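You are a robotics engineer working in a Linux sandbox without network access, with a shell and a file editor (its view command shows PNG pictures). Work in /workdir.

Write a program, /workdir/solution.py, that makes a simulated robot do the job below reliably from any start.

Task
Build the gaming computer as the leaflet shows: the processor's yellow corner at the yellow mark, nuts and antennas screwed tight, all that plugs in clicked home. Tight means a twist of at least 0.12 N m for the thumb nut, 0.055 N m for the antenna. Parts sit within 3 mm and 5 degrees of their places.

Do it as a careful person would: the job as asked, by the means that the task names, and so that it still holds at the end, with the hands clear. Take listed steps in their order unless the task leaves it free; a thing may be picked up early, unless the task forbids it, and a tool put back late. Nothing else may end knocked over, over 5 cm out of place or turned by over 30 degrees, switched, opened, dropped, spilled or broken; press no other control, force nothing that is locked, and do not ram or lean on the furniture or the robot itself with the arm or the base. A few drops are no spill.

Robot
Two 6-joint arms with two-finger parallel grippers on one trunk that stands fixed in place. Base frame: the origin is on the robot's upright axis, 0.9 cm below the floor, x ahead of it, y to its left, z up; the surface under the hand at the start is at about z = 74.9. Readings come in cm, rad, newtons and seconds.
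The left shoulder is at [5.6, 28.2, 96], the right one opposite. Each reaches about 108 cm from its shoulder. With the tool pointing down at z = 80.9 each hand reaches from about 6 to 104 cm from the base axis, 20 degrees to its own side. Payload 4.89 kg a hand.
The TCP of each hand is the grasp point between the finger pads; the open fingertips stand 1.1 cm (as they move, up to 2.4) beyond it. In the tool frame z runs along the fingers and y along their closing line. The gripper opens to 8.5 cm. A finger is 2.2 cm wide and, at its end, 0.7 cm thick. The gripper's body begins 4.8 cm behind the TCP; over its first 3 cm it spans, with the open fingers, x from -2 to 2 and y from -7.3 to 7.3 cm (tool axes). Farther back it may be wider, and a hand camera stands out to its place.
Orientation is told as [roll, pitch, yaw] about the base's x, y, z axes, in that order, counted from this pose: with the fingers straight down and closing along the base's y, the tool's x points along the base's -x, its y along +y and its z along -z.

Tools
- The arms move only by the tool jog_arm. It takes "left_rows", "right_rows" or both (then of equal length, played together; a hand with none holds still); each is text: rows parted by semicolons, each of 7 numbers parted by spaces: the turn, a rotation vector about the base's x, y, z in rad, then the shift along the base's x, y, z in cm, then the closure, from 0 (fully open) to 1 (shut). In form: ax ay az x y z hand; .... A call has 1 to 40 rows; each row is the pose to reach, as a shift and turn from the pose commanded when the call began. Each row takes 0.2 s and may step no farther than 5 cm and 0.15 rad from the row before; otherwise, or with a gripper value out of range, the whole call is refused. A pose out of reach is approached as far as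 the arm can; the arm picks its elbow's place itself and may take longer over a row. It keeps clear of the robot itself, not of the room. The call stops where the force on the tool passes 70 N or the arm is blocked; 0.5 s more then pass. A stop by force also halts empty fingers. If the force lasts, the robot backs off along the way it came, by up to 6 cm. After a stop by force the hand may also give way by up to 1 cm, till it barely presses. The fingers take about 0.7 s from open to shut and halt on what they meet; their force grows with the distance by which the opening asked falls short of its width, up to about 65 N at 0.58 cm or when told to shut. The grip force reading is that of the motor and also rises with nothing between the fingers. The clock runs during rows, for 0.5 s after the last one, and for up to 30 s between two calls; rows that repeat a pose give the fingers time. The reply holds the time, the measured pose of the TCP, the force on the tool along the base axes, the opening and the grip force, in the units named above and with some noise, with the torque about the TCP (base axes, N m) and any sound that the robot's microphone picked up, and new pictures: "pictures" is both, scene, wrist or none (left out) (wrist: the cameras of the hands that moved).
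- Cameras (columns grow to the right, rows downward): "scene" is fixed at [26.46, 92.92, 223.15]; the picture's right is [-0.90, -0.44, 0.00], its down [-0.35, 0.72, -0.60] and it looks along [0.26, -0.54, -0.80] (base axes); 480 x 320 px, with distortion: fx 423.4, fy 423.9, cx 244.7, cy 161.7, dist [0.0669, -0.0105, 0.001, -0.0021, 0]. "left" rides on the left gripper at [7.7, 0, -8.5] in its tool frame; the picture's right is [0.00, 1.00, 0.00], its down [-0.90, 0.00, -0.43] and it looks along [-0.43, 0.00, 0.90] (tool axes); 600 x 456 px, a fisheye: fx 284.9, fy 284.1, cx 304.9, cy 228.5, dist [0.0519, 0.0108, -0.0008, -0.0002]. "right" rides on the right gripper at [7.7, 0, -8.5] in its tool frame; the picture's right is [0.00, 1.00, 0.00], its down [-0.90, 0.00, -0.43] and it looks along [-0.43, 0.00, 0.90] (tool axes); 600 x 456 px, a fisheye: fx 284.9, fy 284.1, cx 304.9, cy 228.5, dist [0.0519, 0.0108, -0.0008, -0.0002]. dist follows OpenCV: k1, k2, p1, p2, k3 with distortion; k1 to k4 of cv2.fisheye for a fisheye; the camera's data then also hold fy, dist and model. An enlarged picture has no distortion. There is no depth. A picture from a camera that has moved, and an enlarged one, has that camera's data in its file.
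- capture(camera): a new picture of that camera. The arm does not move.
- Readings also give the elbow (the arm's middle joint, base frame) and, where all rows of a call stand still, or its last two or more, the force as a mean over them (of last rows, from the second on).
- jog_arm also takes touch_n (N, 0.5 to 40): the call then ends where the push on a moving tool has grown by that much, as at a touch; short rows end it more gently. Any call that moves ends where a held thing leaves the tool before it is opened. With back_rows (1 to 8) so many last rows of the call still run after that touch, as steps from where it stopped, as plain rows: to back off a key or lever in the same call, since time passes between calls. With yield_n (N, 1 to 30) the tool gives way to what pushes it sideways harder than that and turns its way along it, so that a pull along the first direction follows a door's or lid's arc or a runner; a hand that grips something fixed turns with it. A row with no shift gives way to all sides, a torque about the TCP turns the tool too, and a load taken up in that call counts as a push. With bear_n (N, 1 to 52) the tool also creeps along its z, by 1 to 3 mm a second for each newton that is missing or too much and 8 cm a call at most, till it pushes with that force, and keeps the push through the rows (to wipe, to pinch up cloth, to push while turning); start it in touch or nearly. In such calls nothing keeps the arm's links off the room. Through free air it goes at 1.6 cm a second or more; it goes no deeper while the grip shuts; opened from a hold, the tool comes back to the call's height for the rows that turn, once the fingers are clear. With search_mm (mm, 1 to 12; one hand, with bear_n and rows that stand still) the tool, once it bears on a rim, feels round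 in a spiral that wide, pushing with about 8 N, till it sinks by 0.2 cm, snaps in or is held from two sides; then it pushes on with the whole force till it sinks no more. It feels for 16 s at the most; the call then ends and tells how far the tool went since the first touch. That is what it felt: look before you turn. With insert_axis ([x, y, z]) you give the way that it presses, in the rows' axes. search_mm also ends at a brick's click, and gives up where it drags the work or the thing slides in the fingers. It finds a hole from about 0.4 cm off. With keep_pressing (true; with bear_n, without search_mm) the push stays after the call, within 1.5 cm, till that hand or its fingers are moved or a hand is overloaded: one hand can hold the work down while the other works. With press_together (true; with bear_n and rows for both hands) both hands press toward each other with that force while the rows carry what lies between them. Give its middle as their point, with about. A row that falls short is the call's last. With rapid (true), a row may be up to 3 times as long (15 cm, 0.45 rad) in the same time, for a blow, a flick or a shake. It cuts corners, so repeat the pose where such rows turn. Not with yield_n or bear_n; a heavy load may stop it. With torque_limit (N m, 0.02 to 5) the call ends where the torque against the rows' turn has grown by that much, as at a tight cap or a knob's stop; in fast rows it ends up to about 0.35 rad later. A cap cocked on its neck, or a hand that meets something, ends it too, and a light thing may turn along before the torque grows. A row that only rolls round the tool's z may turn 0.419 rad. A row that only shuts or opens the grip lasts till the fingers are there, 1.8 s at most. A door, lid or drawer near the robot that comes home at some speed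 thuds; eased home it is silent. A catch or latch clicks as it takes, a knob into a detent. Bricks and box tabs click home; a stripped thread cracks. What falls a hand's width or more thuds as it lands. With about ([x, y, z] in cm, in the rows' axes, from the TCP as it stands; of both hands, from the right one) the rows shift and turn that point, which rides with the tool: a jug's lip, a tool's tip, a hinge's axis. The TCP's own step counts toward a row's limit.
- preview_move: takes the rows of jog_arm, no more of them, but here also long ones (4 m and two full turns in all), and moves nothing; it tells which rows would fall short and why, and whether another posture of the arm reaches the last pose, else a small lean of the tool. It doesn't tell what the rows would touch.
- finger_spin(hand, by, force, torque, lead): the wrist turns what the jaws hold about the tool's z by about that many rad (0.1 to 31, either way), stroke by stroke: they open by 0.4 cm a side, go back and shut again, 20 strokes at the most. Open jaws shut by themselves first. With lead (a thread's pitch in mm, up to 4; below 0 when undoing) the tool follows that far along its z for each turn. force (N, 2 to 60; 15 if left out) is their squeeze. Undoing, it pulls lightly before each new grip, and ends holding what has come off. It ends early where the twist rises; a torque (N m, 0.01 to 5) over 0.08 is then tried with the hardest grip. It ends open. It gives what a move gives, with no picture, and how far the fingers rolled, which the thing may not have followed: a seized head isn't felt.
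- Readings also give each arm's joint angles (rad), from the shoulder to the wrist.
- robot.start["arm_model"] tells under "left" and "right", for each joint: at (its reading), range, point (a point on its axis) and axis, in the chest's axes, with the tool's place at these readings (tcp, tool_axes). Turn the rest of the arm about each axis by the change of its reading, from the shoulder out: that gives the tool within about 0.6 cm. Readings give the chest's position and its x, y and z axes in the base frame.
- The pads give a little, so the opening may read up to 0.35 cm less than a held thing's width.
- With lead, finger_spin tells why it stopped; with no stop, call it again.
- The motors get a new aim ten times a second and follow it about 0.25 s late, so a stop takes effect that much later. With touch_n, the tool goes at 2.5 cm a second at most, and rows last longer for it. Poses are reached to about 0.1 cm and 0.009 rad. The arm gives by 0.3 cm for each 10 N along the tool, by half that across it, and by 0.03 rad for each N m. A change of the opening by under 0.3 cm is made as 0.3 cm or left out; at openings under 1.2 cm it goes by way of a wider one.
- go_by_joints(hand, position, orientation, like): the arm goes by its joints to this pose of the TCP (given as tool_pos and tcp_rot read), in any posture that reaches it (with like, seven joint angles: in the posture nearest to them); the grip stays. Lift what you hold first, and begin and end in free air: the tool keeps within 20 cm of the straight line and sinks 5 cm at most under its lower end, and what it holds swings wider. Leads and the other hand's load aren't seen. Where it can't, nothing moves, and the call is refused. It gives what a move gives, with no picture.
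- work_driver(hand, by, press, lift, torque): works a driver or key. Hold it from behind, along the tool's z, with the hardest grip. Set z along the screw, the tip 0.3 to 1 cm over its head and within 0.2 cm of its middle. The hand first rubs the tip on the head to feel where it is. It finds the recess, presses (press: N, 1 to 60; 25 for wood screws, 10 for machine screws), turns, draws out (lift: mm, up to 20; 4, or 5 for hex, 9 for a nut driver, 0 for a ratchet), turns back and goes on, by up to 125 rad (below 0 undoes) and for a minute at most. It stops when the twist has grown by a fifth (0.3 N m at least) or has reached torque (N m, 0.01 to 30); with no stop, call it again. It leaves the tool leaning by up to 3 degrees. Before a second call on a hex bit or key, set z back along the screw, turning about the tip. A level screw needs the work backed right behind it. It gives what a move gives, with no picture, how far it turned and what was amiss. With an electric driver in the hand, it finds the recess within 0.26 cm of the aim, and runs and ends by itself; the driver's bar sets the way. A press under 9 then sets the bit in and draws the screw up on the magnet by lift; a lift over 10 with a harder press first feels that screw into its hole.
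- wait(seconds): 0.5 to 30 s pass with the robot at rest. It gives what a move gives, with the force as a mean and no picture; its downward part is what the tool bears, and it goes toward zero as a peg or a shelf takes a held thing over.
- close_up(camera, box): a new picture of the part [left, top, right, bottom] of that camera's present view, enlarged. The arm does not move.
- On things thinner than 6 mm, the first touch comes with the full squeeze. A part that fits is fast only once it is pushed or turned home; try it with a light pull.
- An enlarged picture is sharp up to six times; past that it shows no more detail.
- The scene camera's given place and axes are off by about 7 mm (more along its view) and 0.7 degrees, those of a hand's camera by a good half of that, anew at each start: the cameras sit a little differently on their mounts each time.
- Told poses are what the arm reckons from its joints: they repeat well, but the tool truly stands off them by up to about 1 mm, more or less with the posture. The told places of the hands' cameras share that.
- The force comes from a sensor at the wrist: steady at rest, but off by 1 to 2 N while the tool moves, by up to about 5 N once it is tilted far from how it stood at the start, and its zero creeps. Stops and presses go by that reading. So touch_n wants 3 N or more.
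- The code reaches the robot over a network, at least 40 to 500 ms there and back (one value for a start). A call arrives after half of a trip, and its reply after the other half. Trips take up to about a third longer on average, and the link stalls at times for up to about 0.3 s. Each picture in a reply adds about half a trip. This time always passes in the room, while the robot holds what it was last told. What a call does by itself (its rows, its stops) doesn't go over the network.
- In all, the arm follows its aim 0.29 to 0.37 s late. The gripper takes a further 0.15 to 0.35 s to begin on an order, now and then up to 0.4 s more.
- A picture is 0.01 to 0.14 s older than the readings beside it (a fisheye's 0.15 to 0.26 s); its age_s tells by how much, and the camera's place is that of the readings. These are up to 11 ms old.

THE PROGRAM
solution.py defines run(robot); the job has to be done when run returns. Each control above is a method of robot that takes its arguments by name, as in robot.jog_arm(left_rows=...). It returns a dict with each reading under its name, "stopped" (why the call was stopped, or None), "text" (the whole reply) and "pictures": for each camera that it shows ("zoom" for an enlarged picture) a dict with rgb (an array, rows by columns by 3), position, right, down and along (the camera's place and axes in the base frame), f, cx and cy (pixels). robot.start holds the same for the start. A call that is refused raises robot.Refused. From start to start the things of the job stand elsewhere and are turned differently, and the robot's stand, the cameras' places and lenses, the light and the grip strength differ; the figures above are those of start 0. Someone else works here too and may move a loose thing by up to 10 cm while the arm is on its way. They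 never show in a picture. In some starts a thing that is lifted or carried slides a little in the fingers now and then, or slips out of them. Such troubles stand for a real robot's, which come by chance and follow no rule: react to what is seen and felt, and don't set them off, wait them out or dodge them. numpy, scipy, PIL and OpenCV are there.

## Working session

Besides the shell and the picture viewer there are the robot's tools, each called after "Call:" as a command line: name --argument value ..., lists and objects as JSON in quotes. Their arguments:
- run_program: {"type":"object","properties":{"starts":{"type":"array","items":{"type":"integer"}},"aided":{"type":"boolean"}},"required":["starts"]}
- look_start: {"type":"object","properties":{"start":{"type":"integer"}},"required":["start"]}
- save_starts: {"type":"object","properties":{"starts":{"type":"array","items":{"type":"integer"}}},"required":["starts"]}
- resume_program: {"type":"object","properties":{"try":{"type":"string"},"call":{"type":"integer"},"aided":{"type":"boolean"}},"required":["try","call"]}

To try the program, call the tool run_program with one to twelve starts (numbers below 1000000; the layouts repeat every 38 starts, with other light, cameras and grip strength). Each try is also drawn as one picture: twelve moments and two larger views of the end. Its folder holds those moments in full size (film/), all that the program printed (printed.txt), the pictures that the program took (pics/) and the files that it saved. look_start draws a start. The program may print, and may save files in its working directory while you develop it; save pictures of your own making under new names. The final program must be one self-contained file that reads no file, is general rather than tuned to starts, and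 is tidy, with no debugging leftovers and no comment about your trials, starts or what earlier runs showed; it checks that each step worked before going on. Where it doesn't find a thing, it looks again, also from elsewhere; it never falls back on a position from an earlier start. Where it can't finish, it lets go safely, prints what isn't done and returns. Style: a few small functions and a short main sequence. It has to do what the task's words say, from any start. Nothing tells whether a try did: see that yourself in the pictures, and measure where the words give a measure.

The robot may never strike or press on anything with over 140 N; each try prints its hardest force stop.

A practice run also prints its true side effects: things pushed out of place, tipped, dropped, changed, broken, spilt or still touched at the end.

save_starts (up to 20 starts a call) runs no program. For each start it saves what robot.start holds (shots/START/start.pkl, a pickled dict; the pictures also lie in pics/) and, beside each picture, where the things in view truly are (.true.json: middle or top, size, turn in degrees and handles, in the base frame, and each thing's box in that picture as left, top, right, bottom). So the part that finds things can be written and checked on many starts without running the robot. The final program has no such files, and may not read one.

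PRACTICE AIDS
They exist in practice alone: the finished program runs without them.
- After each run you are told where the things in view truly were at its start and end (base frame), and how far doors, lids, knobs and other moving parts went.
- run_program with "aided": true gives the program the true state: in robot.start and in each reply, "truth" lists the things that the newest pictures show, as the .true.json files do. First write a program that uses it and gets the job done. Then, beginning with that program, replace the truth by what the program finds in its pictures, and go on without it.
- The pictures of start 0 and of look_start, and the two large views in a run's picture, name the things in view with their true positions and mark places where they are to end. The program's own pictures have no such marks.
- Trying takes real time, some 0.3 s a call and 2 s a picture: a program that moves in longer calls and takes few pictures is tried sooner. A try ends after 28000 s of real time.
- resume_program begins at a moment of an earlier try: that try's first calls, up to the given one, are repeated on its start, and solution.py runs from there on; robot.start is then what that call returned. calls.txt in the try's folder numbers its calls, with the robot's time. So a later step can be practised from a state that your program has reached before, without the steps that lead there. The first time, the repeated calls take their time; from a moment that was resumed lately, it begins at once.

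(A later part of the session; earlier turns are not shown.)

```bash
cd /workdir && cat src/e_plan.py src/f_vision.py
```

```text
# ------------------------------------------------------------------------------------------------------- grips

TILTS = np.radians(np.arange(-67.5, 68, 7.5))


@dataclass
class Grips:
    """Ways to hold a part: the tool's pose in the part's axes, the width between the jaws, how deep they take it,
    what the grip costs, and whether the part can be mounted so."""
    tool: np.ndarray
    width: np.ndarray
    bite: np.ndarray
    cost: np.ndarray
    mounts: np.ndarray

    def __getitem__(self, which):
        return Grips(*(values[which] for values in vars(self).values()))

    def __len__(self):
        return len(self.cost)

    def some(self, count):
        """A mixed choice that favours the cheap ones."""
        return self[np.argsort(self.cost + 8 * RANDOM.random(len(self)))[:count]]

    def hands(self):
        """The boxes of the pads once they are shut, and of the hand as it comes with the jaws a little open."""
        made = {w: np.concatenate([gripper(w + 0.2)[:4], gripper(w + SLACK)]) for w in set(self.width)}
        return np.array([made[w] for w in self.width])


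def side_grips(solid, axis, out, bite, extra, mounts):
    """Grips that close along an axis of a box and come in over one of its sides."""
    half, closing = norm(solid[1:]), np.eye(3)[axis]
    sideways, width = np.cross(closing, out), 2 * half[axis]
    room = max(half @ abs(sideways) - 1.2, 0)
    count = int(room / 1.4 + 0.3)
    for offset, tilt, sign in itertools.product(np.arange(-count, count + 1) * room / max(count, 1), TILTS, (1, -1)):
        along = np.sin(tilt) * sideways - np.cos(tilt) * out
        height = half @ abs(out) - bite + 0.5 + 0.6 * (np.cos(tilt) + abs(np.sin(tilt)))
        origin = solid[0] + offset * sideways + height * out + (1.1 - fingertip(width)) * along
        cost = (3 * tilt ** 2 + 1.2 * abs(tilt) / max(bite, 0.3) + 0.25 * offset ** 2) * (1 if mounts else 0.15)
        tool = from_axes(np.cross(sign * closing, along), sign * closing, along, origin)
        yield tool, width, bite, cost + extra, mounts and abs(tilt) < 1.1


@functools.lru_cache(None)
def grips_of(part):
    mounting = {(index, axis): (bite * part.scale, cost) for index, axis, bite, cost in part.kind.grips}
    rows, boxes = [], enumerate(part.shape.solids[:2])
    for (index, solid), axis, out in itertools.product(boxes, range(3), (X, Y, Z, -X, -Y, -Z)):
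        size = 2 * norm(solid[1:])
        if out[2] > 0 and (index, axis) in mounting:
            rows += side_grips(solid, axis, out, *mounting[index, axis], True)
        elif out[axis] == 0 and 0.4 < size[axis] < WIDEST - SLACK:
            for bite in {np.clip(size @ abs(out) - 0.25, 0.35, most) for most in (1.0, 2.0)}:
                rows += side_grips(solid, axis, out, bite, 1 / bite + 0.5 / np.delete(size, axis).min(), False)
    grips = Grips(*map(np.array, zip(*rows)))
    return grips[clearance(carry(grips.tool, grips.hands()), part.shape.cores, 0.1) > -0.02]


@functools.lru_cache(None)
def pokes():
    """The shut fingertips with their lowest point at the origin, turned and tilted in every way."""
    rows = [(turn @ tool, *rest) for tool, *rest in side_grips(box(0, 0, 0, 0, 1, 1), 0, Z, 1, 0, True)
            for turn in yawed(np.arange(12) * np.pi / 12)]
    return Grips(*map(np.array, zip(*rows)))


def from_above(tools):
    return (tools[..., 2, 2] < -0.3) & (abs(tools[..., 2, 1]) < 0.5)


def grip_costs(arm, grips, places, obstacles):
    """What each grip costs with the part at each of these places; infinite where it can't be."""
    hands, costs = grips.hands(), np.full((len(places), len(grips)), np.inf)
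    tools = places[:, None] @ grips.tool
    place, grip = np.nonzero(from_above(tools))
    if len(grip):
        tools = tools[place, grip]
        spare = np.minimum(arm.spare(tools), arm.spare(pose(3 * Z) @ tools))
        place, grip, tools, spare = (values[spare > 0] for values in (place, grip, tools, spare))
    if len(grip):
        solids = arm.solids(tools, hands[grip])
        room = np.minimum(clearance(solids[:, :10], obstacles, 0.6), clearance(solids[:, 10:], obstacles, 0.9) - 0.2)
        roll = np.maximum(abs(arm.posture(tools)[:, 5]) - 1.5, 0)
        cost = grips.cost[grip] + 0.15 * np.maximum(3 - spare, 0) ** 2 + 6 * (0.6 - room) ** 3 + 0.1 * roll ** 2
        costs[place, grip] = np.where(room > 0.08, cost, np.inf)
    return costs


def cheapest(grips, costs):
    """The grips that can be at one of the places, each at its lowest cost."""
    return replace(grips, cost=costs.min(0))[np.isfinite(costs.min(0))]


# ------------------------------------------------------------------------------------------------------ vision

DIRECTIONS = 8


def hue_plane(rgb):
    """A colour's place in the plane of hue and saturation, and the logarithm of its brightness."""
    red, green, blue = np.moveaxis(np.asarray(rgb, np.float32), -1, 0)
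    value = np.maximum(np.maximum(red, green), blue) + 12
    return np.stack([red - (green + blue) / 2, 0.87 * (green - blue)], -1) / value[..., None], np.log(value)


class View:
    """An enlarged picture from a hand's camera, with the boxes of the arms that may hide things in it."""

    def __init__(self, picture, arm, blockers):
        self.rgb, self.arm, self.blockers = picture["rgb"], arm, blockers
        self.focal, self.middle, self.told = picture["f"], np.array([picture["cx"], picture["cy"]]), camera_pose(picture)
        self.size = np.array(self.rgb.shape[1::-1])
        self.image = cv2.GaussianBlur(np.sqrt(self.rgb.astype(np.float32) + 12), (0, 0), 0.8)
        self.grain = max(0.12, 2 * float(np.median(norm(np.diff(self.image[::4], axis=1)))))

    @property
    def pose(self):
        return self.told @ self.arm.lens

    @property
    def tool(self):
        return self.told @ inv(self.arm.mount)

    def pixels(self, points):
        """Where points, given in the camera's axes, are in the picture."""
        return self.middle + self.focal * points[..., :2] / np.maximum(points[..., 2:], 1)

    def shows(self, pixels):
        return ((pixels > 4) & (pixels < self.size - 5)).all(-1)

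    def evidence(self):
        """For each named colour and each direction of an edge, how much every pixel speaks for it."""
        hue, light = hue_plane(cv2.GaussianBlur(self.rgb, (0, 0), 0.8))
        layers = []
        for colour in COLOURS.values():
            own_hue, own_light = hue_plane(colour)
            paler = dot(hue - own_hue, own_hue / max(norm(own_hue), 0.2))
            miss = (dot(hue - own_hue, hue - own_hue) - 0.6 * paler ** 2) / 0.13 ** 2 + (light - own_light) ** 2 / 0.5 ** 2
            likely = np.exp(-miss / 2)
            layers.append(np.minimum(np.log(0.35 + 0.65 * likely / min(likely.mean() + 0.01, 0.2)), 1.5))
        slopes = [cv2.Sobel(self.image, -1, *order) / 8 for order in ((1, 0), (0, 1))]
        strength = dot(slopes[0], slopes[0]) + dot(slopes[1], slopes[1])
        for angle in np.arange(DIRECTIONS) * np.pi / DIRECTIONS:
            across = float(np.cos(angle)) * slopes[1] - float(np.sin(angle)) * slopes[0]
            layers.append((dot(across, across) / (strength + 1e-9)) ** 8 * strength / (strength + self.grain ** 2))
        free = np.ones(self.rgb.shape[:2], np.float32)
        for outline in corners(carry(inv(self.pose), self.blockers)[:, None]):
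            if outline[:, 2].min() > 1:
                cv2.fillConvexPoly(free, cv2.convexHull(self.pixels(outline).astype(np.int32)), 0)
        return np.array(layers, np.float32), free

    def softened(self, blur):
        """The evidence at a size that forgives a miss of so many pixels, and the factor that it was shrunk by."""
        layers, free = self.evidence
        shrink, soft = min(1, 1.2 / blur), []
        for index, layer in enumerate(layers):
            if index >= len(COLOURS):
                layer = cv2.dilate(layer, np.ones((2 * round(blur / 2) + 1,) * 2, np.uint8))
                layer = layer - 0.7 * cv2.blur(layer, (int(12 * blur) + 9,) * 2)
            small = cv2.resize(layer * free, None, fx=shrink, fy=shrink, interpolation=cv2.INTER_AREA)
            soft.append(cv2.GaussianBlur(small, (0, 0), 0.8))
        return np.array(soft), shrink

    def crossings(self, pixels, tangents, reach):
        """Across each model edge: the offsets of the picture's edges and their strengths, in half pixels' steps."""
        normals, offsets = tangents[:, ::-1] * [-1, 1], np.arange(-reach - 1, reach + 1.1, 0.5)
        lines = pixels[:, None] + offsets[:, None] * normals[:, None]
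        a, b, c, d = (cv2.remap(self.image, (lines + s * tangents[:, None]).astype(np.float32), None, cv2.INTER_LINEAR,
                                borderMode=cv2.BORDER_REPLICATE) for s in (-3, -1, 1, 3))
        profile, along = (a + b + c + d) / 4, norm(a + b - c - d)[:, 2:-2] / 8
        slope = norm(profile[:, 2:] - profile[:, :-2])
        before, peak, after = slope[:, :-2], slope[:, 1:-1], slope[:, 2:]
        fine = np.clip(0.25 * (before - after) / (before + after - 2 * peak - 1e-6), -0.25, 0.25)
        clear, parallel = (peak ** 2 / (peak ** 2 + other ** 2 + 1e-9) for other in (self.grain, along))
        return offsets[2:-2] + fine, (peak > before) * (peak >= after) * clear * parallel ** 6


def outlined(edges):
    """Which edge samples, given in a camera's axes, are creases that face it or lie on the outline."""
    a, b = dot(edges[..., 0, :], edges[..., 2, :]) < 0, dot(edges[..., 0, :], edges[..., 3, :]) < 0
    bend = dot(edges[..., 2, :], edges[..., 3, :]) / dot(edges[..., 2, :], edges[..., 2, :])
    return np.where((bend > 0.5) & (bend < 0.999), a ^ b, a | b)


def bare(shape):
    """Edge and skin samples without those that the shape itself covers."""
    axes = shape.cores[:, 1:] / dot(shape.cores[:, 1:], shape.cores[:, 1:])[..., None]

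    def outside(points):
        return (abs(np.tensordot(points, axes, (1, 2)) - dot(shape.cores[:, :1], axes)).max(2) > 0.99).all(1)

    open_edges = outside(shape.edges[:, 0] + 0.05 * shape.edges[:, 3])
    open_skin = np.all([outside(shape.skin[:, 0] + d * unit(shape.skin[:, 1])) for d in (0.05, 0.35, 0.7)], 0)
    return shape.edges[open_edges], shape.skin[open_skin], shape.colours[open_skin]


def likeness(views, shape, poses, slack, samples=120):
    """How well the shape's colours and edges fit the pictures at each pose, give or take slack cm."""
    edges, skin, colours = bare(shape)
    area = norm(skin[:, 1])
    area /= np.sqrt((colours[:, None] == colours) @ area)
    chosen = RANDOM.choice(len(skin), samples, p=area / area.sum())
    skin, colours = skin[chosen], np.array([list(COLOURS).index(name) for name in colours[chosen]])
    edges = edges[RANDOM.permutation(len(edges))[:samples]]
    sums = np.zeros((2, 2, len(poses)))
    for view in views:
        local = (inv(view.pose) @ poses).astype(np.float32)
        layers, shrink = view.softened(max(slack * view.focal / np.median(norm(local[:, :3, 3])), 1))

        def tally(layer, pixels, counts):
            column, row = np.clip((pixels + 0.5) * shrink, 0, np.array(layers.shape[:0:-1]) - 1).astype(int).transpose(2, 0, 1)
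            inside = counts & view.shows(pixels)
            return (layers[layer, row, column] * inside).sum(1), (inside.sum(1) + counts.sum(1)) / 2 + 1

        for part in np.array_split(np.arange(len(poses)), len(poses) * samples // 200000 + 1):
            faces, lines = carry(local[part], skin.astype(np.float32)), carry(local[part], edges.astype(np.float32))
            sums[0][:, part] += tally(colours, view.pixels(faces[:, :, 0]), dot(faces[:, :, 0], faces[:, :, 1]) < 0)
            pixels = view.pixels(lines[:, :, 0])
            run = view.pixels(lines[:, :, 0] + 0.1 * lines[:, :, 1]) - pixels
            direction = np.rint(np.arctan2(run[..., 1], run[..., 0]) * DIRECTIONS / np.pi).astype(int) % DIRECTIONS
            sums[1][:, part] += tally(len(COLOURS) + direction, pixels, outlined(lines))
    return sums[0, 0] / sums[0, 1] + 3 * sums[1, 0] / sums[1, 1]


def search(views, shape, poses, jitter, tries=2400):
    """The likeliest poses near a coarse set of guesses, best first, with their scores. jitter: how far off a guess
    may be, as a shift, a turn and a change of size."""
    middle, slack = corners(shape.solids).mean(0), max(jitter[:3])
    scores = likeness(views, shape, poses, slack)
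    for share, kept in ((1, 60), (0.6, 30), (0.35, 15), (0.2, 8), (0.1, 5)):
        poses = np.repeat(poses[np.resize(np.argsort(-scores), kept), None], tries // kept, 1)
        change = RANDOM.normal(size=poses.shape[:2] + (7,)) * np.multiply(jitter, share)
        change[:, 0] = 0
        poses = about(poses[..., :3, :3] @ middle + poses[..., :3, 3], change) @ poses
        poses[..., :3, :3] *= 1 + change[..., 6, None, None]
        scores = likeness(views, shape, poses.reshape(-1, 4, 4), 0.6 * share * slack, 300).reshape(len(poses), -1)
        poses, scores = poses[np.arange(len(poses)), scores.argmax(1)], scores.max(1)
    return poses[np.argsort(-scores)], np.sort(scores)[::-1]


def rounded_off(edges, radii, creases):
    """Where edge samples, given in a camera's axes, appear when the edges are rounded."""
    corner, aside = unit(edges[:, 2:]).sum(1), unit(np.cross(edges[:, 0], edges[:, 1]))
    outward = np.where(creases[:, None], unit(corner), aside * np.sign(dot(aside, corner))[:, None])
    return edges[:, 0] + radii[:, None] * (outward - corner)


def edge_rows(view, shape, blockers, place, nudged):
    """The model's visible edge samples in one picture: pixels, tangents, and how they move with each unknown."""
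    edges = carry(place, shape.edges)
    seen = np.nonzero(outlined(edges) & view.shows(view.pixels(edges[:, 0])) & (edges[:, 0, 2] > 2))[0]
    facing = dot(edges[:, :1], edges[:, 2:]) < 0
    proud = edges[:, 0] + 0.03 * (edges[:, 2:] * facing[..., None]).sum(1)
    solids = np.concatenate([carry(place, shape.cores), carry(inv(view.pose), blockers)])
    seen = seen[~hidden(proud[seen], np.zeros(3), solids)]
    points, pixels = shape.edges[seen, 0], view.pixels(edges[seen, 0])
    tangents = unit(view.pixels(edges[seen, 0] + 0.01 * edges[seen, 1]) - pixels)
    slopes = np.array([dot(view.pixels(apply(T, points)) - pixels, tangents[:, ::-1] * [-1, 1]) for T in nudged]).T
    doubt = np.hypot(0.7, 0.02 * view.focal / edges[seen, 0, 2])
    return view.pixels(rounded_off(edges[seen], shape.radii[seen], facing[seen].all(1))), tangents, slopes, doubt


def leverage(slopes):
    """Weights for edge samples, by which the few that alone tell of an unknown count for more."""
    weights = dot(slopes @ inv(slopes.T @ slopes / len(slopes) + np.eye(slopes.shape[1])), slopes) + 1
    return weights / weights.sum()


def settle(offsets, strengths, slopes, doubt, x, starts):
    """From each start, the nearest step of the unknowns that puts the model's edges on the pictures' edges.
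    Returns the steps, best first, and the share of the edges that each of them finds."""
    rows, weights, steps = np.arange(len(slopes)), leverage(slopes), starts
    products = (slopes[:, :, None] * slopes[:, None]).reshape(len(slopes), -1)
    for width, kept in ((3, 150), (1.7, 80), (1.2, 40), (0.9, 20)) if len(starts) > 1 else ((1.3, 1), (0.9, 1), (0.9, 1)):
        blur = 2 * width * float(np.median(doubt))
        near, pull = (np.pad(cv2.GaussianBlur(table, (0, 1), blur, borderType=cv2.BORDER_CONSTANT), ((0, 0), (1, 1)))
                      for table in (strengths, strengths * offsets))
        pull, near = pull / (near + 1e-9), np.minimum(2.5 * blur * near, 1)
        for last in (False, False, False, True):
            columns = np.clip(2 * steps @ slopes.T + near.shape[1] / 2, 0, near.shape[1] - 1).astype(int)
            shares = near[rows, columns] @ weights
            best = np.argsort(0.002 * dot(x + steps, x + steps) - shares)[:kept]
            steps, shares, columns = steps[best], shares[best], columns[best]
            if not last:
                trust = 0.15 * near[rows, columns] / (near[rows, columns] + 0.15) / doubt ** 2
                normal = (trust @ products).reshape(-1, len(x), len(x)) + np.eye(len(x))
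                steps = np.linalg.solve(normal, ((trust * pull[rows, columns]) @ slopes - x)[..., None])[..., 0]
    return steps, near[rows, columns] ** 3 @ weights


def fit(sightings, places, sigma):
    """Fits unknowns, each near zero within its sigma, so that model edges lie on the pictures' edges.

    sightings: (view, shape, boxes that may hide it). places(x): each shape's pose in its camera's axes.
    Returns the unknowns and the share of the model's edges that were found."""
    x, nudges = np.zeros(len(sigma)), 0.01 * np.eye(len(sigma))
    for spreads in ((1.2, 0.6, 0.3), (0.5,), ()):
        variants = np.array([places((x + nudge) * sigma) for nudge in nudges])
        rows = [(sighting[0], *edge_rows(*sighting, T, variants[:, n]))
                for n, (sighting, T) in enumerate(zip(sightings, places(x * sigma)))]
        rows = [row for row in rows if len(row[1])]
        if sum(len(row[1]) for row in rows) < 12:
            return x * sigma, 0.0
        slopes, doubt = 100 * np.vstack([row[3] for row in rows]), np.hstack([row[4] for row in rows])
        reach = int(np.clip(3 * max(spreads, default=0) * np.percentile(norm(slopes), 80), 10, 120))
        offsets, strengths = map(np.vstack, zip(*(row[0].crossings(*row[1:3], reach) for row in rows)))
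        steps = np.zeros((1, len(x)))
        for width in spreads:
            jumps = RANDOM.normal(size=(1500, len(x))) * RANDOM.random((1500, 1)) * (RANDOM.random((1500, len(x))) < 0.7)
            starts = np.vstack([steps, steps[RANDOM.integers(len(steps), size=1500)] + 2 * width * jumps])
            some = slice(None, None, len(slopes) // 700 + 1)
            steps = settle(offsets[some], strengths[some], slopes[some], doubt[some], x, starts)[0]
        steps, shares = settle(offsets, strengths, slopes, doubt, x, steps[:1])
        x = x + steps[0]
    return x * sigma, float(shares[0])
```

```bash
cd /workdir && cat src/g_bench.py src/h_survey.py src/h_track.py
```

```text
# ------------------------------------------------------------------------------------------------------- bench

class Bench:
    """The robot, and what it knows of the things on the table."""

    def __init__(self, robot):
        self.robot, self.arms = robot, [Arm(robot, "left"), Arm(robot, "right")]
        self.frame, self.trays, self.parts, self.things = None, [], [], []

    def other(self, arm):
        return self.arms[arm is self.arms[0]]

    def obstacles(self, *but):
        table = box(30, 250, -150, 150, 0, self.frame.pose[2, 3] if self.frame else 0)[None]
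        return np.concatenate([table] + [thing.solids for thing in self.things if thing not in but])

    def ground(self, points, *but):
        """The height of the highest known surface at each of these points."""
        solids = self.obstacles(*but)
        offsets = (points[:, None] - solids[:, 0]) * [1, 1, 0]
        under = (abs(dot(offsets[:, :, None], solids[:, 1:])) <= dot(solids[:, 1:], solids[:, 1:])).all(2)
        return (under * (solids[:, 0, 2] + abs(solids[:, 1:, 2]).sum(1))).max(1)

    def inland(self, points, beyond=0):
        """How far points lie within the stretch of table that the frame and the trays, and so much behind, take up."""
        outline = np.vstack([corners(self.frame.solids)] + [corners(tray.solids) + depth * tray.pose[:3, 1]
                                                            for tray in self.trays for depth in (0, beyond)])
        sides = ConvexHull(outline[:, :2]).equations
        return -(points[..., :2] @ sides[:, :2].T + sides[:, 2]).max(-1)

    def offset(self, part):
        """How far a part is from its seat: sideways, upward and in angle."""
        local = inv(self.frame.pose @ part.seat) @ part.pose
        angle = np.arccos(min(local[2, 2], 1)) if part.kind.torque else gap(local, part.turns)[1].min()
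        return norm(local[:2, 3]), local[2, 3], angle

    def seated(self, part):
        sideways, upward, angle = self.offset(part)
        return sideways < 0.27 and upward < part.kind.rests + 0.1 and angle < (0.05 if part.size[2] < 1 else 0.09)

    def move(self, thing, place):
        """Notes a thing's new pose; what sits in it goes along."""
        for part in self.parts:
            if part.holder is thing:
                part.pose = place @ inv(thing.pose) @ part.pose
        thing.pose = place
        for arm in self.arms:
            if arm.load is thing:
                arm.hold = inv(arm.tool) @ place

    def look(self, arm, points, margin=1.0):
        """An enlarged picture of some points and of so many cm around them."""
        lens = self.robot.start["pictures"][arm.side]
        local = apply(inv(arm.tool @ arm.mount @ arm.lens), points)
        angle = np.arctan2(norm(local[:, :2]), local[:, 2])[:, None]
        pixels = [lens["cx"], lens["cy"]] + lens["f"] * unit(local[:, :2]) * (angle + lens["dist"][0] * angle ** 3)
        border = margin * lens["f"] / norm(local)[:, None]
        size = np.array(lens["rgb"].shape[1::-1])
        low, high = np.clip([(pixels - border).min(0), (pixels + border).max(0)], 0, size)
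        half = np.clip((high - low) / 2, max(50, 0.3 * max(high - low)), 220)
        middle = np.clip((low + high) / 2, half, size - half)
        reply = self.robot.close_up(camera=arm.side, box=[int(side) for side in (*middle - half, *middle + half)])
        return View(reply["pictures"]["zoom"], arm, np.concatenate([each.body for each in self.arms]))

    def room(self, arm, tools, enough):
        """How far the arm and its load stay from everything else at each of these poses."""
        solids = arm.solids(tools)
        if arm.load:
            solids = np.concatenate([solids, carry(tools @ arm.hold, arm.load.shape.solids)], 1)
        return np.minimum(clearance(solids, self.obstacles(arm.load), enough),
                          clearance(solids, self.other(arm).body, 2 * enough) / 2)

    def route(self, arm, goal):
        """A free way to a pose, as straight as can be; None if there is none."""
        ends = arm.posture(np.array([arm.aim, goal]))
        margins = self.room(arm, np.array([arm.aim, goal]), 2.5) - 0.15
        lifts = [(0, 0), (3, 3), (6, 6), (10, 10), (15, 15), (22, 22), *RANDOM.uniform(0, 28, (80, 2))]
        for attempt, lift in enumerate(lifts):
            vias = ends.copy()
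            vias[:, 2] += lift
            if attempt > 5:
                vias += RANDOM.normal(size=(2, 6)) * [0.1, 8, 0, 0.2, 0.2, 0.3] * RANDOM.uniform(0, 1.3, (2, 1))
                vias = np.array([vias[0], vias.mean(0) + RANDOM.uniform(0, 1, 6) * [0, -25, 12, 0, 0, 0], vias[1]])
            tools = arm.path([ends[0], *in_reach(vias)[:3 * attempt], ends[1]])
            needed = np.minimum(*(margin + 0.3 * norm((tools - end)[:, :2, 3]) + 3 * gap(tools, end)[1]
                                  for margin, end in zip(margins, (arm.aim, goal))))
            if (self.room(arm, tools, 2.5) >= np.minimum(needed, 2.4)).all():
                return tools
        return None

    def travel(self, arm, goal):
        tools = self.route(arm, goal)
        if tools is None:
            raise Trouble(f"the {arm.side} arm has no free way")
        stopped = arm.jog([*tools, goal])
        if stopped:
            raise Trouble(f"the {arm.side} arm was stopped on its way: {stopped}")
        if np.any(np.greater(gap(arm.tool, goal), (0.15, 0.02))):
            arm.aim = arm.tool

    def park(self, arm):
        aside = pose([42, 52 * arm.sign, 112]) @ DOWN
        if gap(arm.aim, aside)[0] > 1:
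            self.travel(arm, aside)

    def viewpoints(self, arm, target, distance, slant):
        """Free poses of the tool from which its camera sees a point from above, past the fingers."""
        count = 500
        lean = unit(RANDOM.normal(size=(count, 3)) * [1, 1, 0]) * slant * RANDOM.random((count, 1)) ** 0.5
        eye = arm.mount[:3, 3] + distance * unit(Z - 0.2 * X)
        tools = pose(target, lean) @ yawed(RANDOM.uniform(-np.pi, np.pi, count)) @ DOWN @ pose(-eye)
        tools = tools[arm.spare(tools) > 1]
        return tools[self.room(arm, tools, 3) >= 3] if len(tools) else tools


# ------------------------------------------------------------------------------------------------------ survey

FACING = np.arange(-0.75, 0.76, 0.15) - np.pi / 2


def upright(xs, ys, zs, yaws):
    """Upright poses on a grid of places and turns."""
    rows = np.array(np.meshgrid(xs, ys, zs, yaws)).reshape(4, -1).T
    return pose(rows[:, :3], rows[:, 3:] * Z)


def placed(views, shape, guess, sigma, blockers=NOTHING, axes=None):
    """The pose near a guess at which a shape fits the pictures, and the share of its edges that they show.

    sigma: how far it may have shifted along and turned about the axes, by default the base's at its middle."""
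    axes = pose(apply(guess, corners(shape.solids).mean(0))) if axes is None else axes
    cameras, local = inv(np.array([view.pose for view in views])), inv(axes) @ guess
    x, share = fit([(view, shape, np.concatenate([view.blockers, blockers])) for view in views],
                   lambda x: cameras @ axes @ pose(x[:3], x[3:]) @ local, np.array(sigma))
    return axes @ pose(x[:3], x[3:]) @ local, share


def found(name, views, shape, guesses, jitter):
    """The thing at the best of some coarse guesses."""
    poses, scores = search(views, shape, guesses, jitter)
    if scores[0] < 0.9:
        raise Trouble(f"the {name} is not to be seen")
    scale = norm(poses[0, :3, 0])
    return Thing(name, shape, scale, poses[0] @ scaling(1 / scale))


def spread_out(bench, arm, target, distances):
    """Viewpoints at these distances that differ as much as they can."""
    chosen = [arm.aim]
    for distance in distances:
        for stretch in (1, 1.3, 1.7):
            tools = bench.viewpoints(arm, target, distance * stretch, 0.6 * stretch)
            if len(tools) > 5:
                break
        else:
            raise Trouble("the camera finds no place to look from")
        apart = [np.minimum(gap(tools, T)[1], 1.3) + gap(tools @ arm.mount, T @ arm.mount)[0] / 25 for T in chosen]
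        chosen.append(tools[np.min(apart, 0).argmax()])
    return sorted(chosen[1:], key=lambda tool: arm.posture(tool)[5])


def adjust(bench, frame_views, pad_views, sigma):
    """Finds where the cameras truly sit, and the frame's pose and size, from pictures of it and of the pads."""
    frame, pads = bench.frame, open_pads()
    marks, pad_marks = corners(FRAME.solids)[::7], corners(pads.solids)

    def rays(view, shape, guess, points):
        place, share = placed([view], shape, guess, sigma, axes=view.pose if shape is pads else None)
        return unit(apply(inv(view.pose) @ place, points)), 500 * (share > 0.22)

    seen = [rays(view, frame.shape, frame.pose, marks * frame.scale) for view in frame_views]
    seen += [rays(view, pads, view.tool, pad_marks) for view in pad_views]
    spreads = np.r_[2, 2, 2, 0.1, 0.05, [0.3] * 6, [0.007] * 6, [0.05] * 3 * len(frame_views)]

    def unpack(x):
        lenses = dict(zip(bench.arms, pose(x[5:11].reshape(2, 3), x[11:17].reshape(2, 3))))
        return pose(x[:3]) @ frame.pose @ pose(turn=x[3] * Z), frame.scale + x[4], lenses, x[17:].reshape(-1, 3)

    def misses(x):
        place, scale, lenses, arm_errors = unpack(x * spreads)
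        points = [apply(place, marks * scale) + error for error in arm_errors]
        points += [apply(view.tool, pad_marks) for view in pad_views]
        return np.hstack([x] + [np.ravel(unit(apply(inv(view.told @ lenses[view.arm]), where)) - ray) * weight
                                for view, where, (ray, weight) in zip(frame_views + pad_views, points, seen)])

    place, scale, lenses, _ = unpack(least_squares(misses, 0 * spreads, loss="soft_l1", f_scale=1.5).x * spreads)
    bench.frame = bench.things[0] = Thing("frame", FRAME, scale, place)
    for arm in bench.arms:
        arm.lens = lenses[arm]


def calibrate(bench):
    frame_views, pad_views = [], []
    for arm in bench.arms[::-1]:
        bench.park(bench.other(arm))
        for tool in spread_out(bench, arm, bench.frame.centre, (22, 22, 40, 30)):
            bench.travel(arm, tool)
            frame_views.append(bench.look(arm, corners(bench.frame.solids)))
        pad_views.append(bench.look(arm, corners(arm.body[:4])))
        pad_views[-1].blockers = arm.body[:0]
    for sigma in ([0.4, 0.4, 0.5, 0.01, 0.01, 0.01], [0.1, 0.1, 0.1, 0.004, 0.004, 0.004]):
        adjust(bench, frame_views, pad_views, sigma)


def overview(bench, shift):
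    """A picture from high above each half of the table."""
    for arm in bench.arms:
        bench.travel(arm, pose(shift + [74, 3 + 25 * arm.sign, 121], -0.2 * Y) @ DOWN)
    return [bench.look(arm, [(x, arm.tool[1, 3] + y, 75) for x, y in ((60, 0), (85, -38), (85, 38), (190, 0))])
            for arm in bench.arms]


def find_tray(bench, view, shape):
    frame, side = bench.frame, view.arm.side
    filled = joined(shape, *(kind.shape.moved(pose(nest)) for _, kind, where, nest, _ in STEPS
                             if where == side and kind is not GRAPHICS_CARD)).moved(scaling(frame.scale))
    _, y, z = frame.pose[:3, 3]
    guesses = upright(np.arange(62, 102, 2.5), y + view.arm.sign * np.arange(15, 48, 2.5), z, FACING)
    rough = found(side + " tray", [view], filled, guesses, [1, 1, 0, 0, 0, 0.06, 0])
    return Thing(rough.name, shape, frame.scale, placed([view], filled, rough.pose, [0.2, 0.2, 0, 0, 0, 0.01])[0])


def survey(bench, views):
    """Finds the frame, the leaflet and the trays with their parts, and where the cameras truly sit."""
    guesses = upright(np.arange(62, 102, 3), np.arange(-33, 40, 3), 74.5, np.arange(0, 2 * np.pi, 0.2))
    bench.frame = found("frame", views, FRAME, guesses, [1.2, 1.2, 0.6, 0, 0, 0.08, 0.03])
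    _, y, z = bench.frame.pose[:3, 3]
    guesses = upright(np.arange(88, 130, 3), y + np.arange(-36, 37, 3), z, FACING)
    bench.things = [bench.frame, found("leaflet", views, LEAFLET, guesses, [1.5, 1.5, 0, 0, 0, 0.06, 0.02]),
                    Thing("room for the trays", hull(55, 115, -75, 75, 0, 11), 1, pose(z * Z))]
    calibrate(bench)
    trays = {view.arm.side: find_tray(bench, view, shape) for view, shape in zip(views, (LEFT_TRAY, RIGHT_TRAY))}
    bench.parts = [Part(name, kind, trays[side], nest, seat) for name, kind, side, nest, seat in STEPS]
    bench.trays, bench.things[2:] = [*trays.values()], [*trays.values(), *bench.parts]


def look_around(bench):
    for shift in (0 * X, 8 * Z - 8 * X, 10 * Y - 4 * X, -10 * Y - 4 * X):
        try:
            return survey(bench, overview(bench, shift))
        except Trouble as trouble:
            print(f"Looking again: {trouble}")
    raise Trouble("the things of the job were not found")


# ------------------------------------------------------------------------------------------------ keeping track

def judged(bench, views, thing, guess, sigma, axes=None):
    """A score for how well the pictures show a thing near a guess, and its pose there."""
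    place, share = placed(views, thing.shape, guess, sigma, bench.obstacles(thing)[1:], axes)
    return share + likeness(views, thing.shape, place[None], 0.05, 900)[0] / 4, place


def watch(bench, views, thing, sigma, axes=None, least=0.55):
    """Moves a thing's model onto its pictures, if they show it near where it was."""
    score, place = judged(bench, views, thing, thing.pose, sigma, axes)
    if score < (0.55 if thing is bench.frame else 1.2):
        wide = judged(bench, views, thing, thing.pose, np.multiply(sigma, 4), axes)
        score, place = wide if wide[0] > score + 0.12 else (score, place)
    thing.lost = score < least
    if thing.lost:
        raise Trouble(f"the {thing.name} is not where it was")
    bench.move(thing, place)


def watch_frame(bench, arm, doubt, *close):
    """Sees where the frame is now, in a picture of all of it and in any closer ones."""
    views = [*close, bench.look(arm, corners(bench.frame.solids))]
    watch(bench, views, bench.frame, [doubt, doubt, 0.02, 0, 0, doubt / 15], least=0.15 if close else 0.33)


def watch_load(bench, arm, view, doubt):
    """Sees how the part lies between the pads."""
    part, pads = arm.load, arm.tool @ pose((fingertip(arm.width) - 1) * Z)
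    sigma = doubt * np.array([1, 0.1, 1, 0.05, 0.25, 0.05])
    try:
        watch(bench, [view], part, sigma, pads, 0.6)
    except Trouble:
        guesses = pads @ about(0 * X, RANDOM.normal(size=(9000, 6)) * [1, 0, 1, 0, 0.5, 0]) @ inv(pads) @ part.pose
        view = bench.look(arm, [pads[:3, 3]], 0.6 * norm(part.size))
        bench.move(part, guesses[likeness([view], part.shape, guesses, 0.2, 300).argmax()])
        watch(bench, [view], part, 2 * sigma, pads, 0.4)
    distance, angle = gap(arm.grip.tool, inv(arm.hold))
    if distance > 0.4 or angle > 0.1:
        arm.grip = replace(arm.grip, tool=inv(arm.hold))
        raise Trouble("it has slid in the fingers")


def check_corner(views, part):
    """Makes sure at which corner the processor has its yellow mark."""
    places = part.pose @ yawed([0, np.pi])
    here, opposite = likeness(views, PROCESSOR_MARK.moved(scaling(part.scale)), places, 0.05)
    if opposite > here + 0.5:
        part.pose = places[1]
        raise Trouble("its yellow corner lies the other way")


def views_of(bench, point, radius, distances):
    """Pictures of all within a radius of a point, from these distances and from different sides."""
    arm, views = min(bench.arms, key=lambda each: norm(each.base - point)), []
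    bench.park(bench.other(arm))
    for tool in spread_out(bench, arm, point, distances):
        bench.travel(arm, tool)
        if not arm.load and arm.opening < WIDEST:
            arm.jaws(WIDEST)
        views.append(bench.look(arm, [point], radius))
    return views


def refind(bench, holder):
    """Finds the frame or a tray anew, with all that is in it."""
    views, span, foot = views_of(bench, holder.centre, 24, (42,)), np.arange(-12, 13, 2), holder.pose[:3, 3]
    shape = joined(holder.shape, *(part.shape.moved(inv(holder.pose) @ part.pose) for part in bench.parts
                                   if part.holder is holder and not part.lost))
    guesses = pose(foot) @ upright(span, span, 0, np.arange(-5, 6) * 0.15) @ pose(-foot) @ holder.pose
    places, scores = search(views, shape, guesses, [1, 1, 0, 0, 0, 0.06, 0])
    if scores[0] < 0.9:
        raise Trouble(f"the {holder.name} is not to be seen")
    bench.move(holder, placed(views, shape, places[0], [0.2, 0.2, 0, 0, 0, 0.01])[0])
    holder.lost = False


def resting(part):
    """The part on each of the sides that it can rest on, with its middle over the origin."""
    turns = pose(turn=np.pi / 2 * np.array([0 * X, X, 2 * X, -X, Y, -Y])) @ pose(-part.middle)
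    heights = abs(turns[:, 2, :3]) @ part.size
    steady = (heights < 2.4 * heights.min()) & (np.arange(6) < (3 if part.kind.torque else 6)) | (np.arange(6) == 0)
    return (pose(np.outer(heights / 2, Z)) @ turns)[steady]


def spot(bench, views, part, middle, radius):
    """The likeliest pose of a part that rests somewhere near a point."""
    step, table = np.clip(np.sort(part.size)[1] / 3, 0.9, 1.8), bench.frame.pose[2, 3]
    span = np.arange(-radius, radius + step, step)
    points = upright(middle[0] + span, middle[1] + span, table + 0.3, 0)[:, :3, 3]
    points = points[norm((points - middle)[:, :2]) < radius]
    raised = np.c_[points[:, :2], bench.ground(points, part)]
    guesses = pose(np.vstack([points, raised[raised[:, 2] > table + 0.8]]))
    guesses = guesses[:, None, None] @ yawed(np.arange(24) * np.pi / 12)[:, None] @ resting(part)
    return search(views, part.shape, guesses.reshape(-1, 4, 4), [step / 2, step / 2, 0.4, 0.1, 0.1, 0.1, 0])[0][0]


def sharpen(bench, views, part, guess):
    """The score and pose of the best fit near a rough guess, or near a turn of it that takes up the same room."""
    turns = Rotation.create_group("O").as_rotvec()
    turns = about(part.middle, np.c_[0 * turns, turns][np.argsort(norm(turns))])
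    alike = (abs(np.log(abs(turns[:, :3, :3]) @ part.size / part.size)) < 0.05).all(1)
    steady, fits = ((guess @ turns)[:, 2, :3] @ resting(part)[:, 2, :3].T).max(1), []
    for turn in turns[alike & (steady > steady[0] - 0.1)]:
        rough = search(views, part.shape, (guess @ turn)[None], [0.4, 0.4, 0.3, 0.07, 0.07, 0.05, 0], 600)[0][0]
        tries = [judged(bench, views, part, T, [0.3, 0.3, 0.3, 0.05, 0.05, 0.05], T @ pose(part.middle))
                 for T in (rough, guess @ turn)]
        fits.append(max(tries, key=lambda each: each[0]))
    return max(fits, key=lambda each: each[0] + 0.05 * (each is fits[0]))


def views_for(bench, part, point, radius, distance):
    """Two pictures in which to look for a part, with its twin left out."""
    views = views_of(bench, point, radius + norm(part.size) / 2, (distance, distance))
    twins = [other.solids for other in bench.parts if other.kind is part.kind and other is not part]
    for view in views:
        view.blockers = np.concatenate([view.blockers, *twins])
    return views


def stayed(part, place):
    return norm(apply(place, part.middle) - part.centre) < 0.5 and place[:3, 2] @ part.pose[:3, 2] > 0.998


def best_find(bench, part, middle):
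    """The score and pose of what looks most like a part around a point."""
    views = views_for(bench, part, middle, 11, 36)
    score, place = judged(bench, views, part, part.pose, [0.3, 0.3, 0.2, 0.03, 0.03, 0.03])
    if score < 1:
        elsewhere = sharpen(bench, views, part, spot(bench, views, part, middle, 13))
        score, place = elsewhere if elsewhere[0] > score + 0.12 else (score, place)
    if score > 0.45:
        score, place = sharpen(bench, views_for(bench, part, apply(place, part.middle), 1.5, 21), part, place)
    return score + 0.2 * (score > 0.55 and stayed(part, place)), place


def locate(bench, part):
    """Finds a part: first where it was, then ever farther off."""
    if part.holder:
        refind(bench, part.holder)
    table = bench.frame.pose[2, 3]
    last = np.r_[part.centre[:2], table + 2]
    others = upright(np.arange(66, 112, 15), np.arange(-64, 65, 16), table + 2, 0)[:, :3, 3]
    others = sorted(others[bench.inland(others, 20) > -4], key=lambda point: norm(point - last))
    finds = []
    for middle in [last, *others]:
        finds.append(best_find(bench, part, middle))
        score, place = max(finds, key=lambda find: find[0])
        if score > max(0.9 - 0.06 * len(finds), 0.56):
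            return settle_on(bench, part, place)
    raise Trouble("it is nowhere to be seen", cost=20)


def settle_on(bench, part, place):
    """Notes where a part was found, and in what."""
    if not stayed(part, place) or part.holder not in bench.trays or part.kind is GRAPHICS_CARD:
        part.pose, part.strayed = place, True
        part.holder = bench.frame if bench.seated(part) else None
    part.lost = False
```

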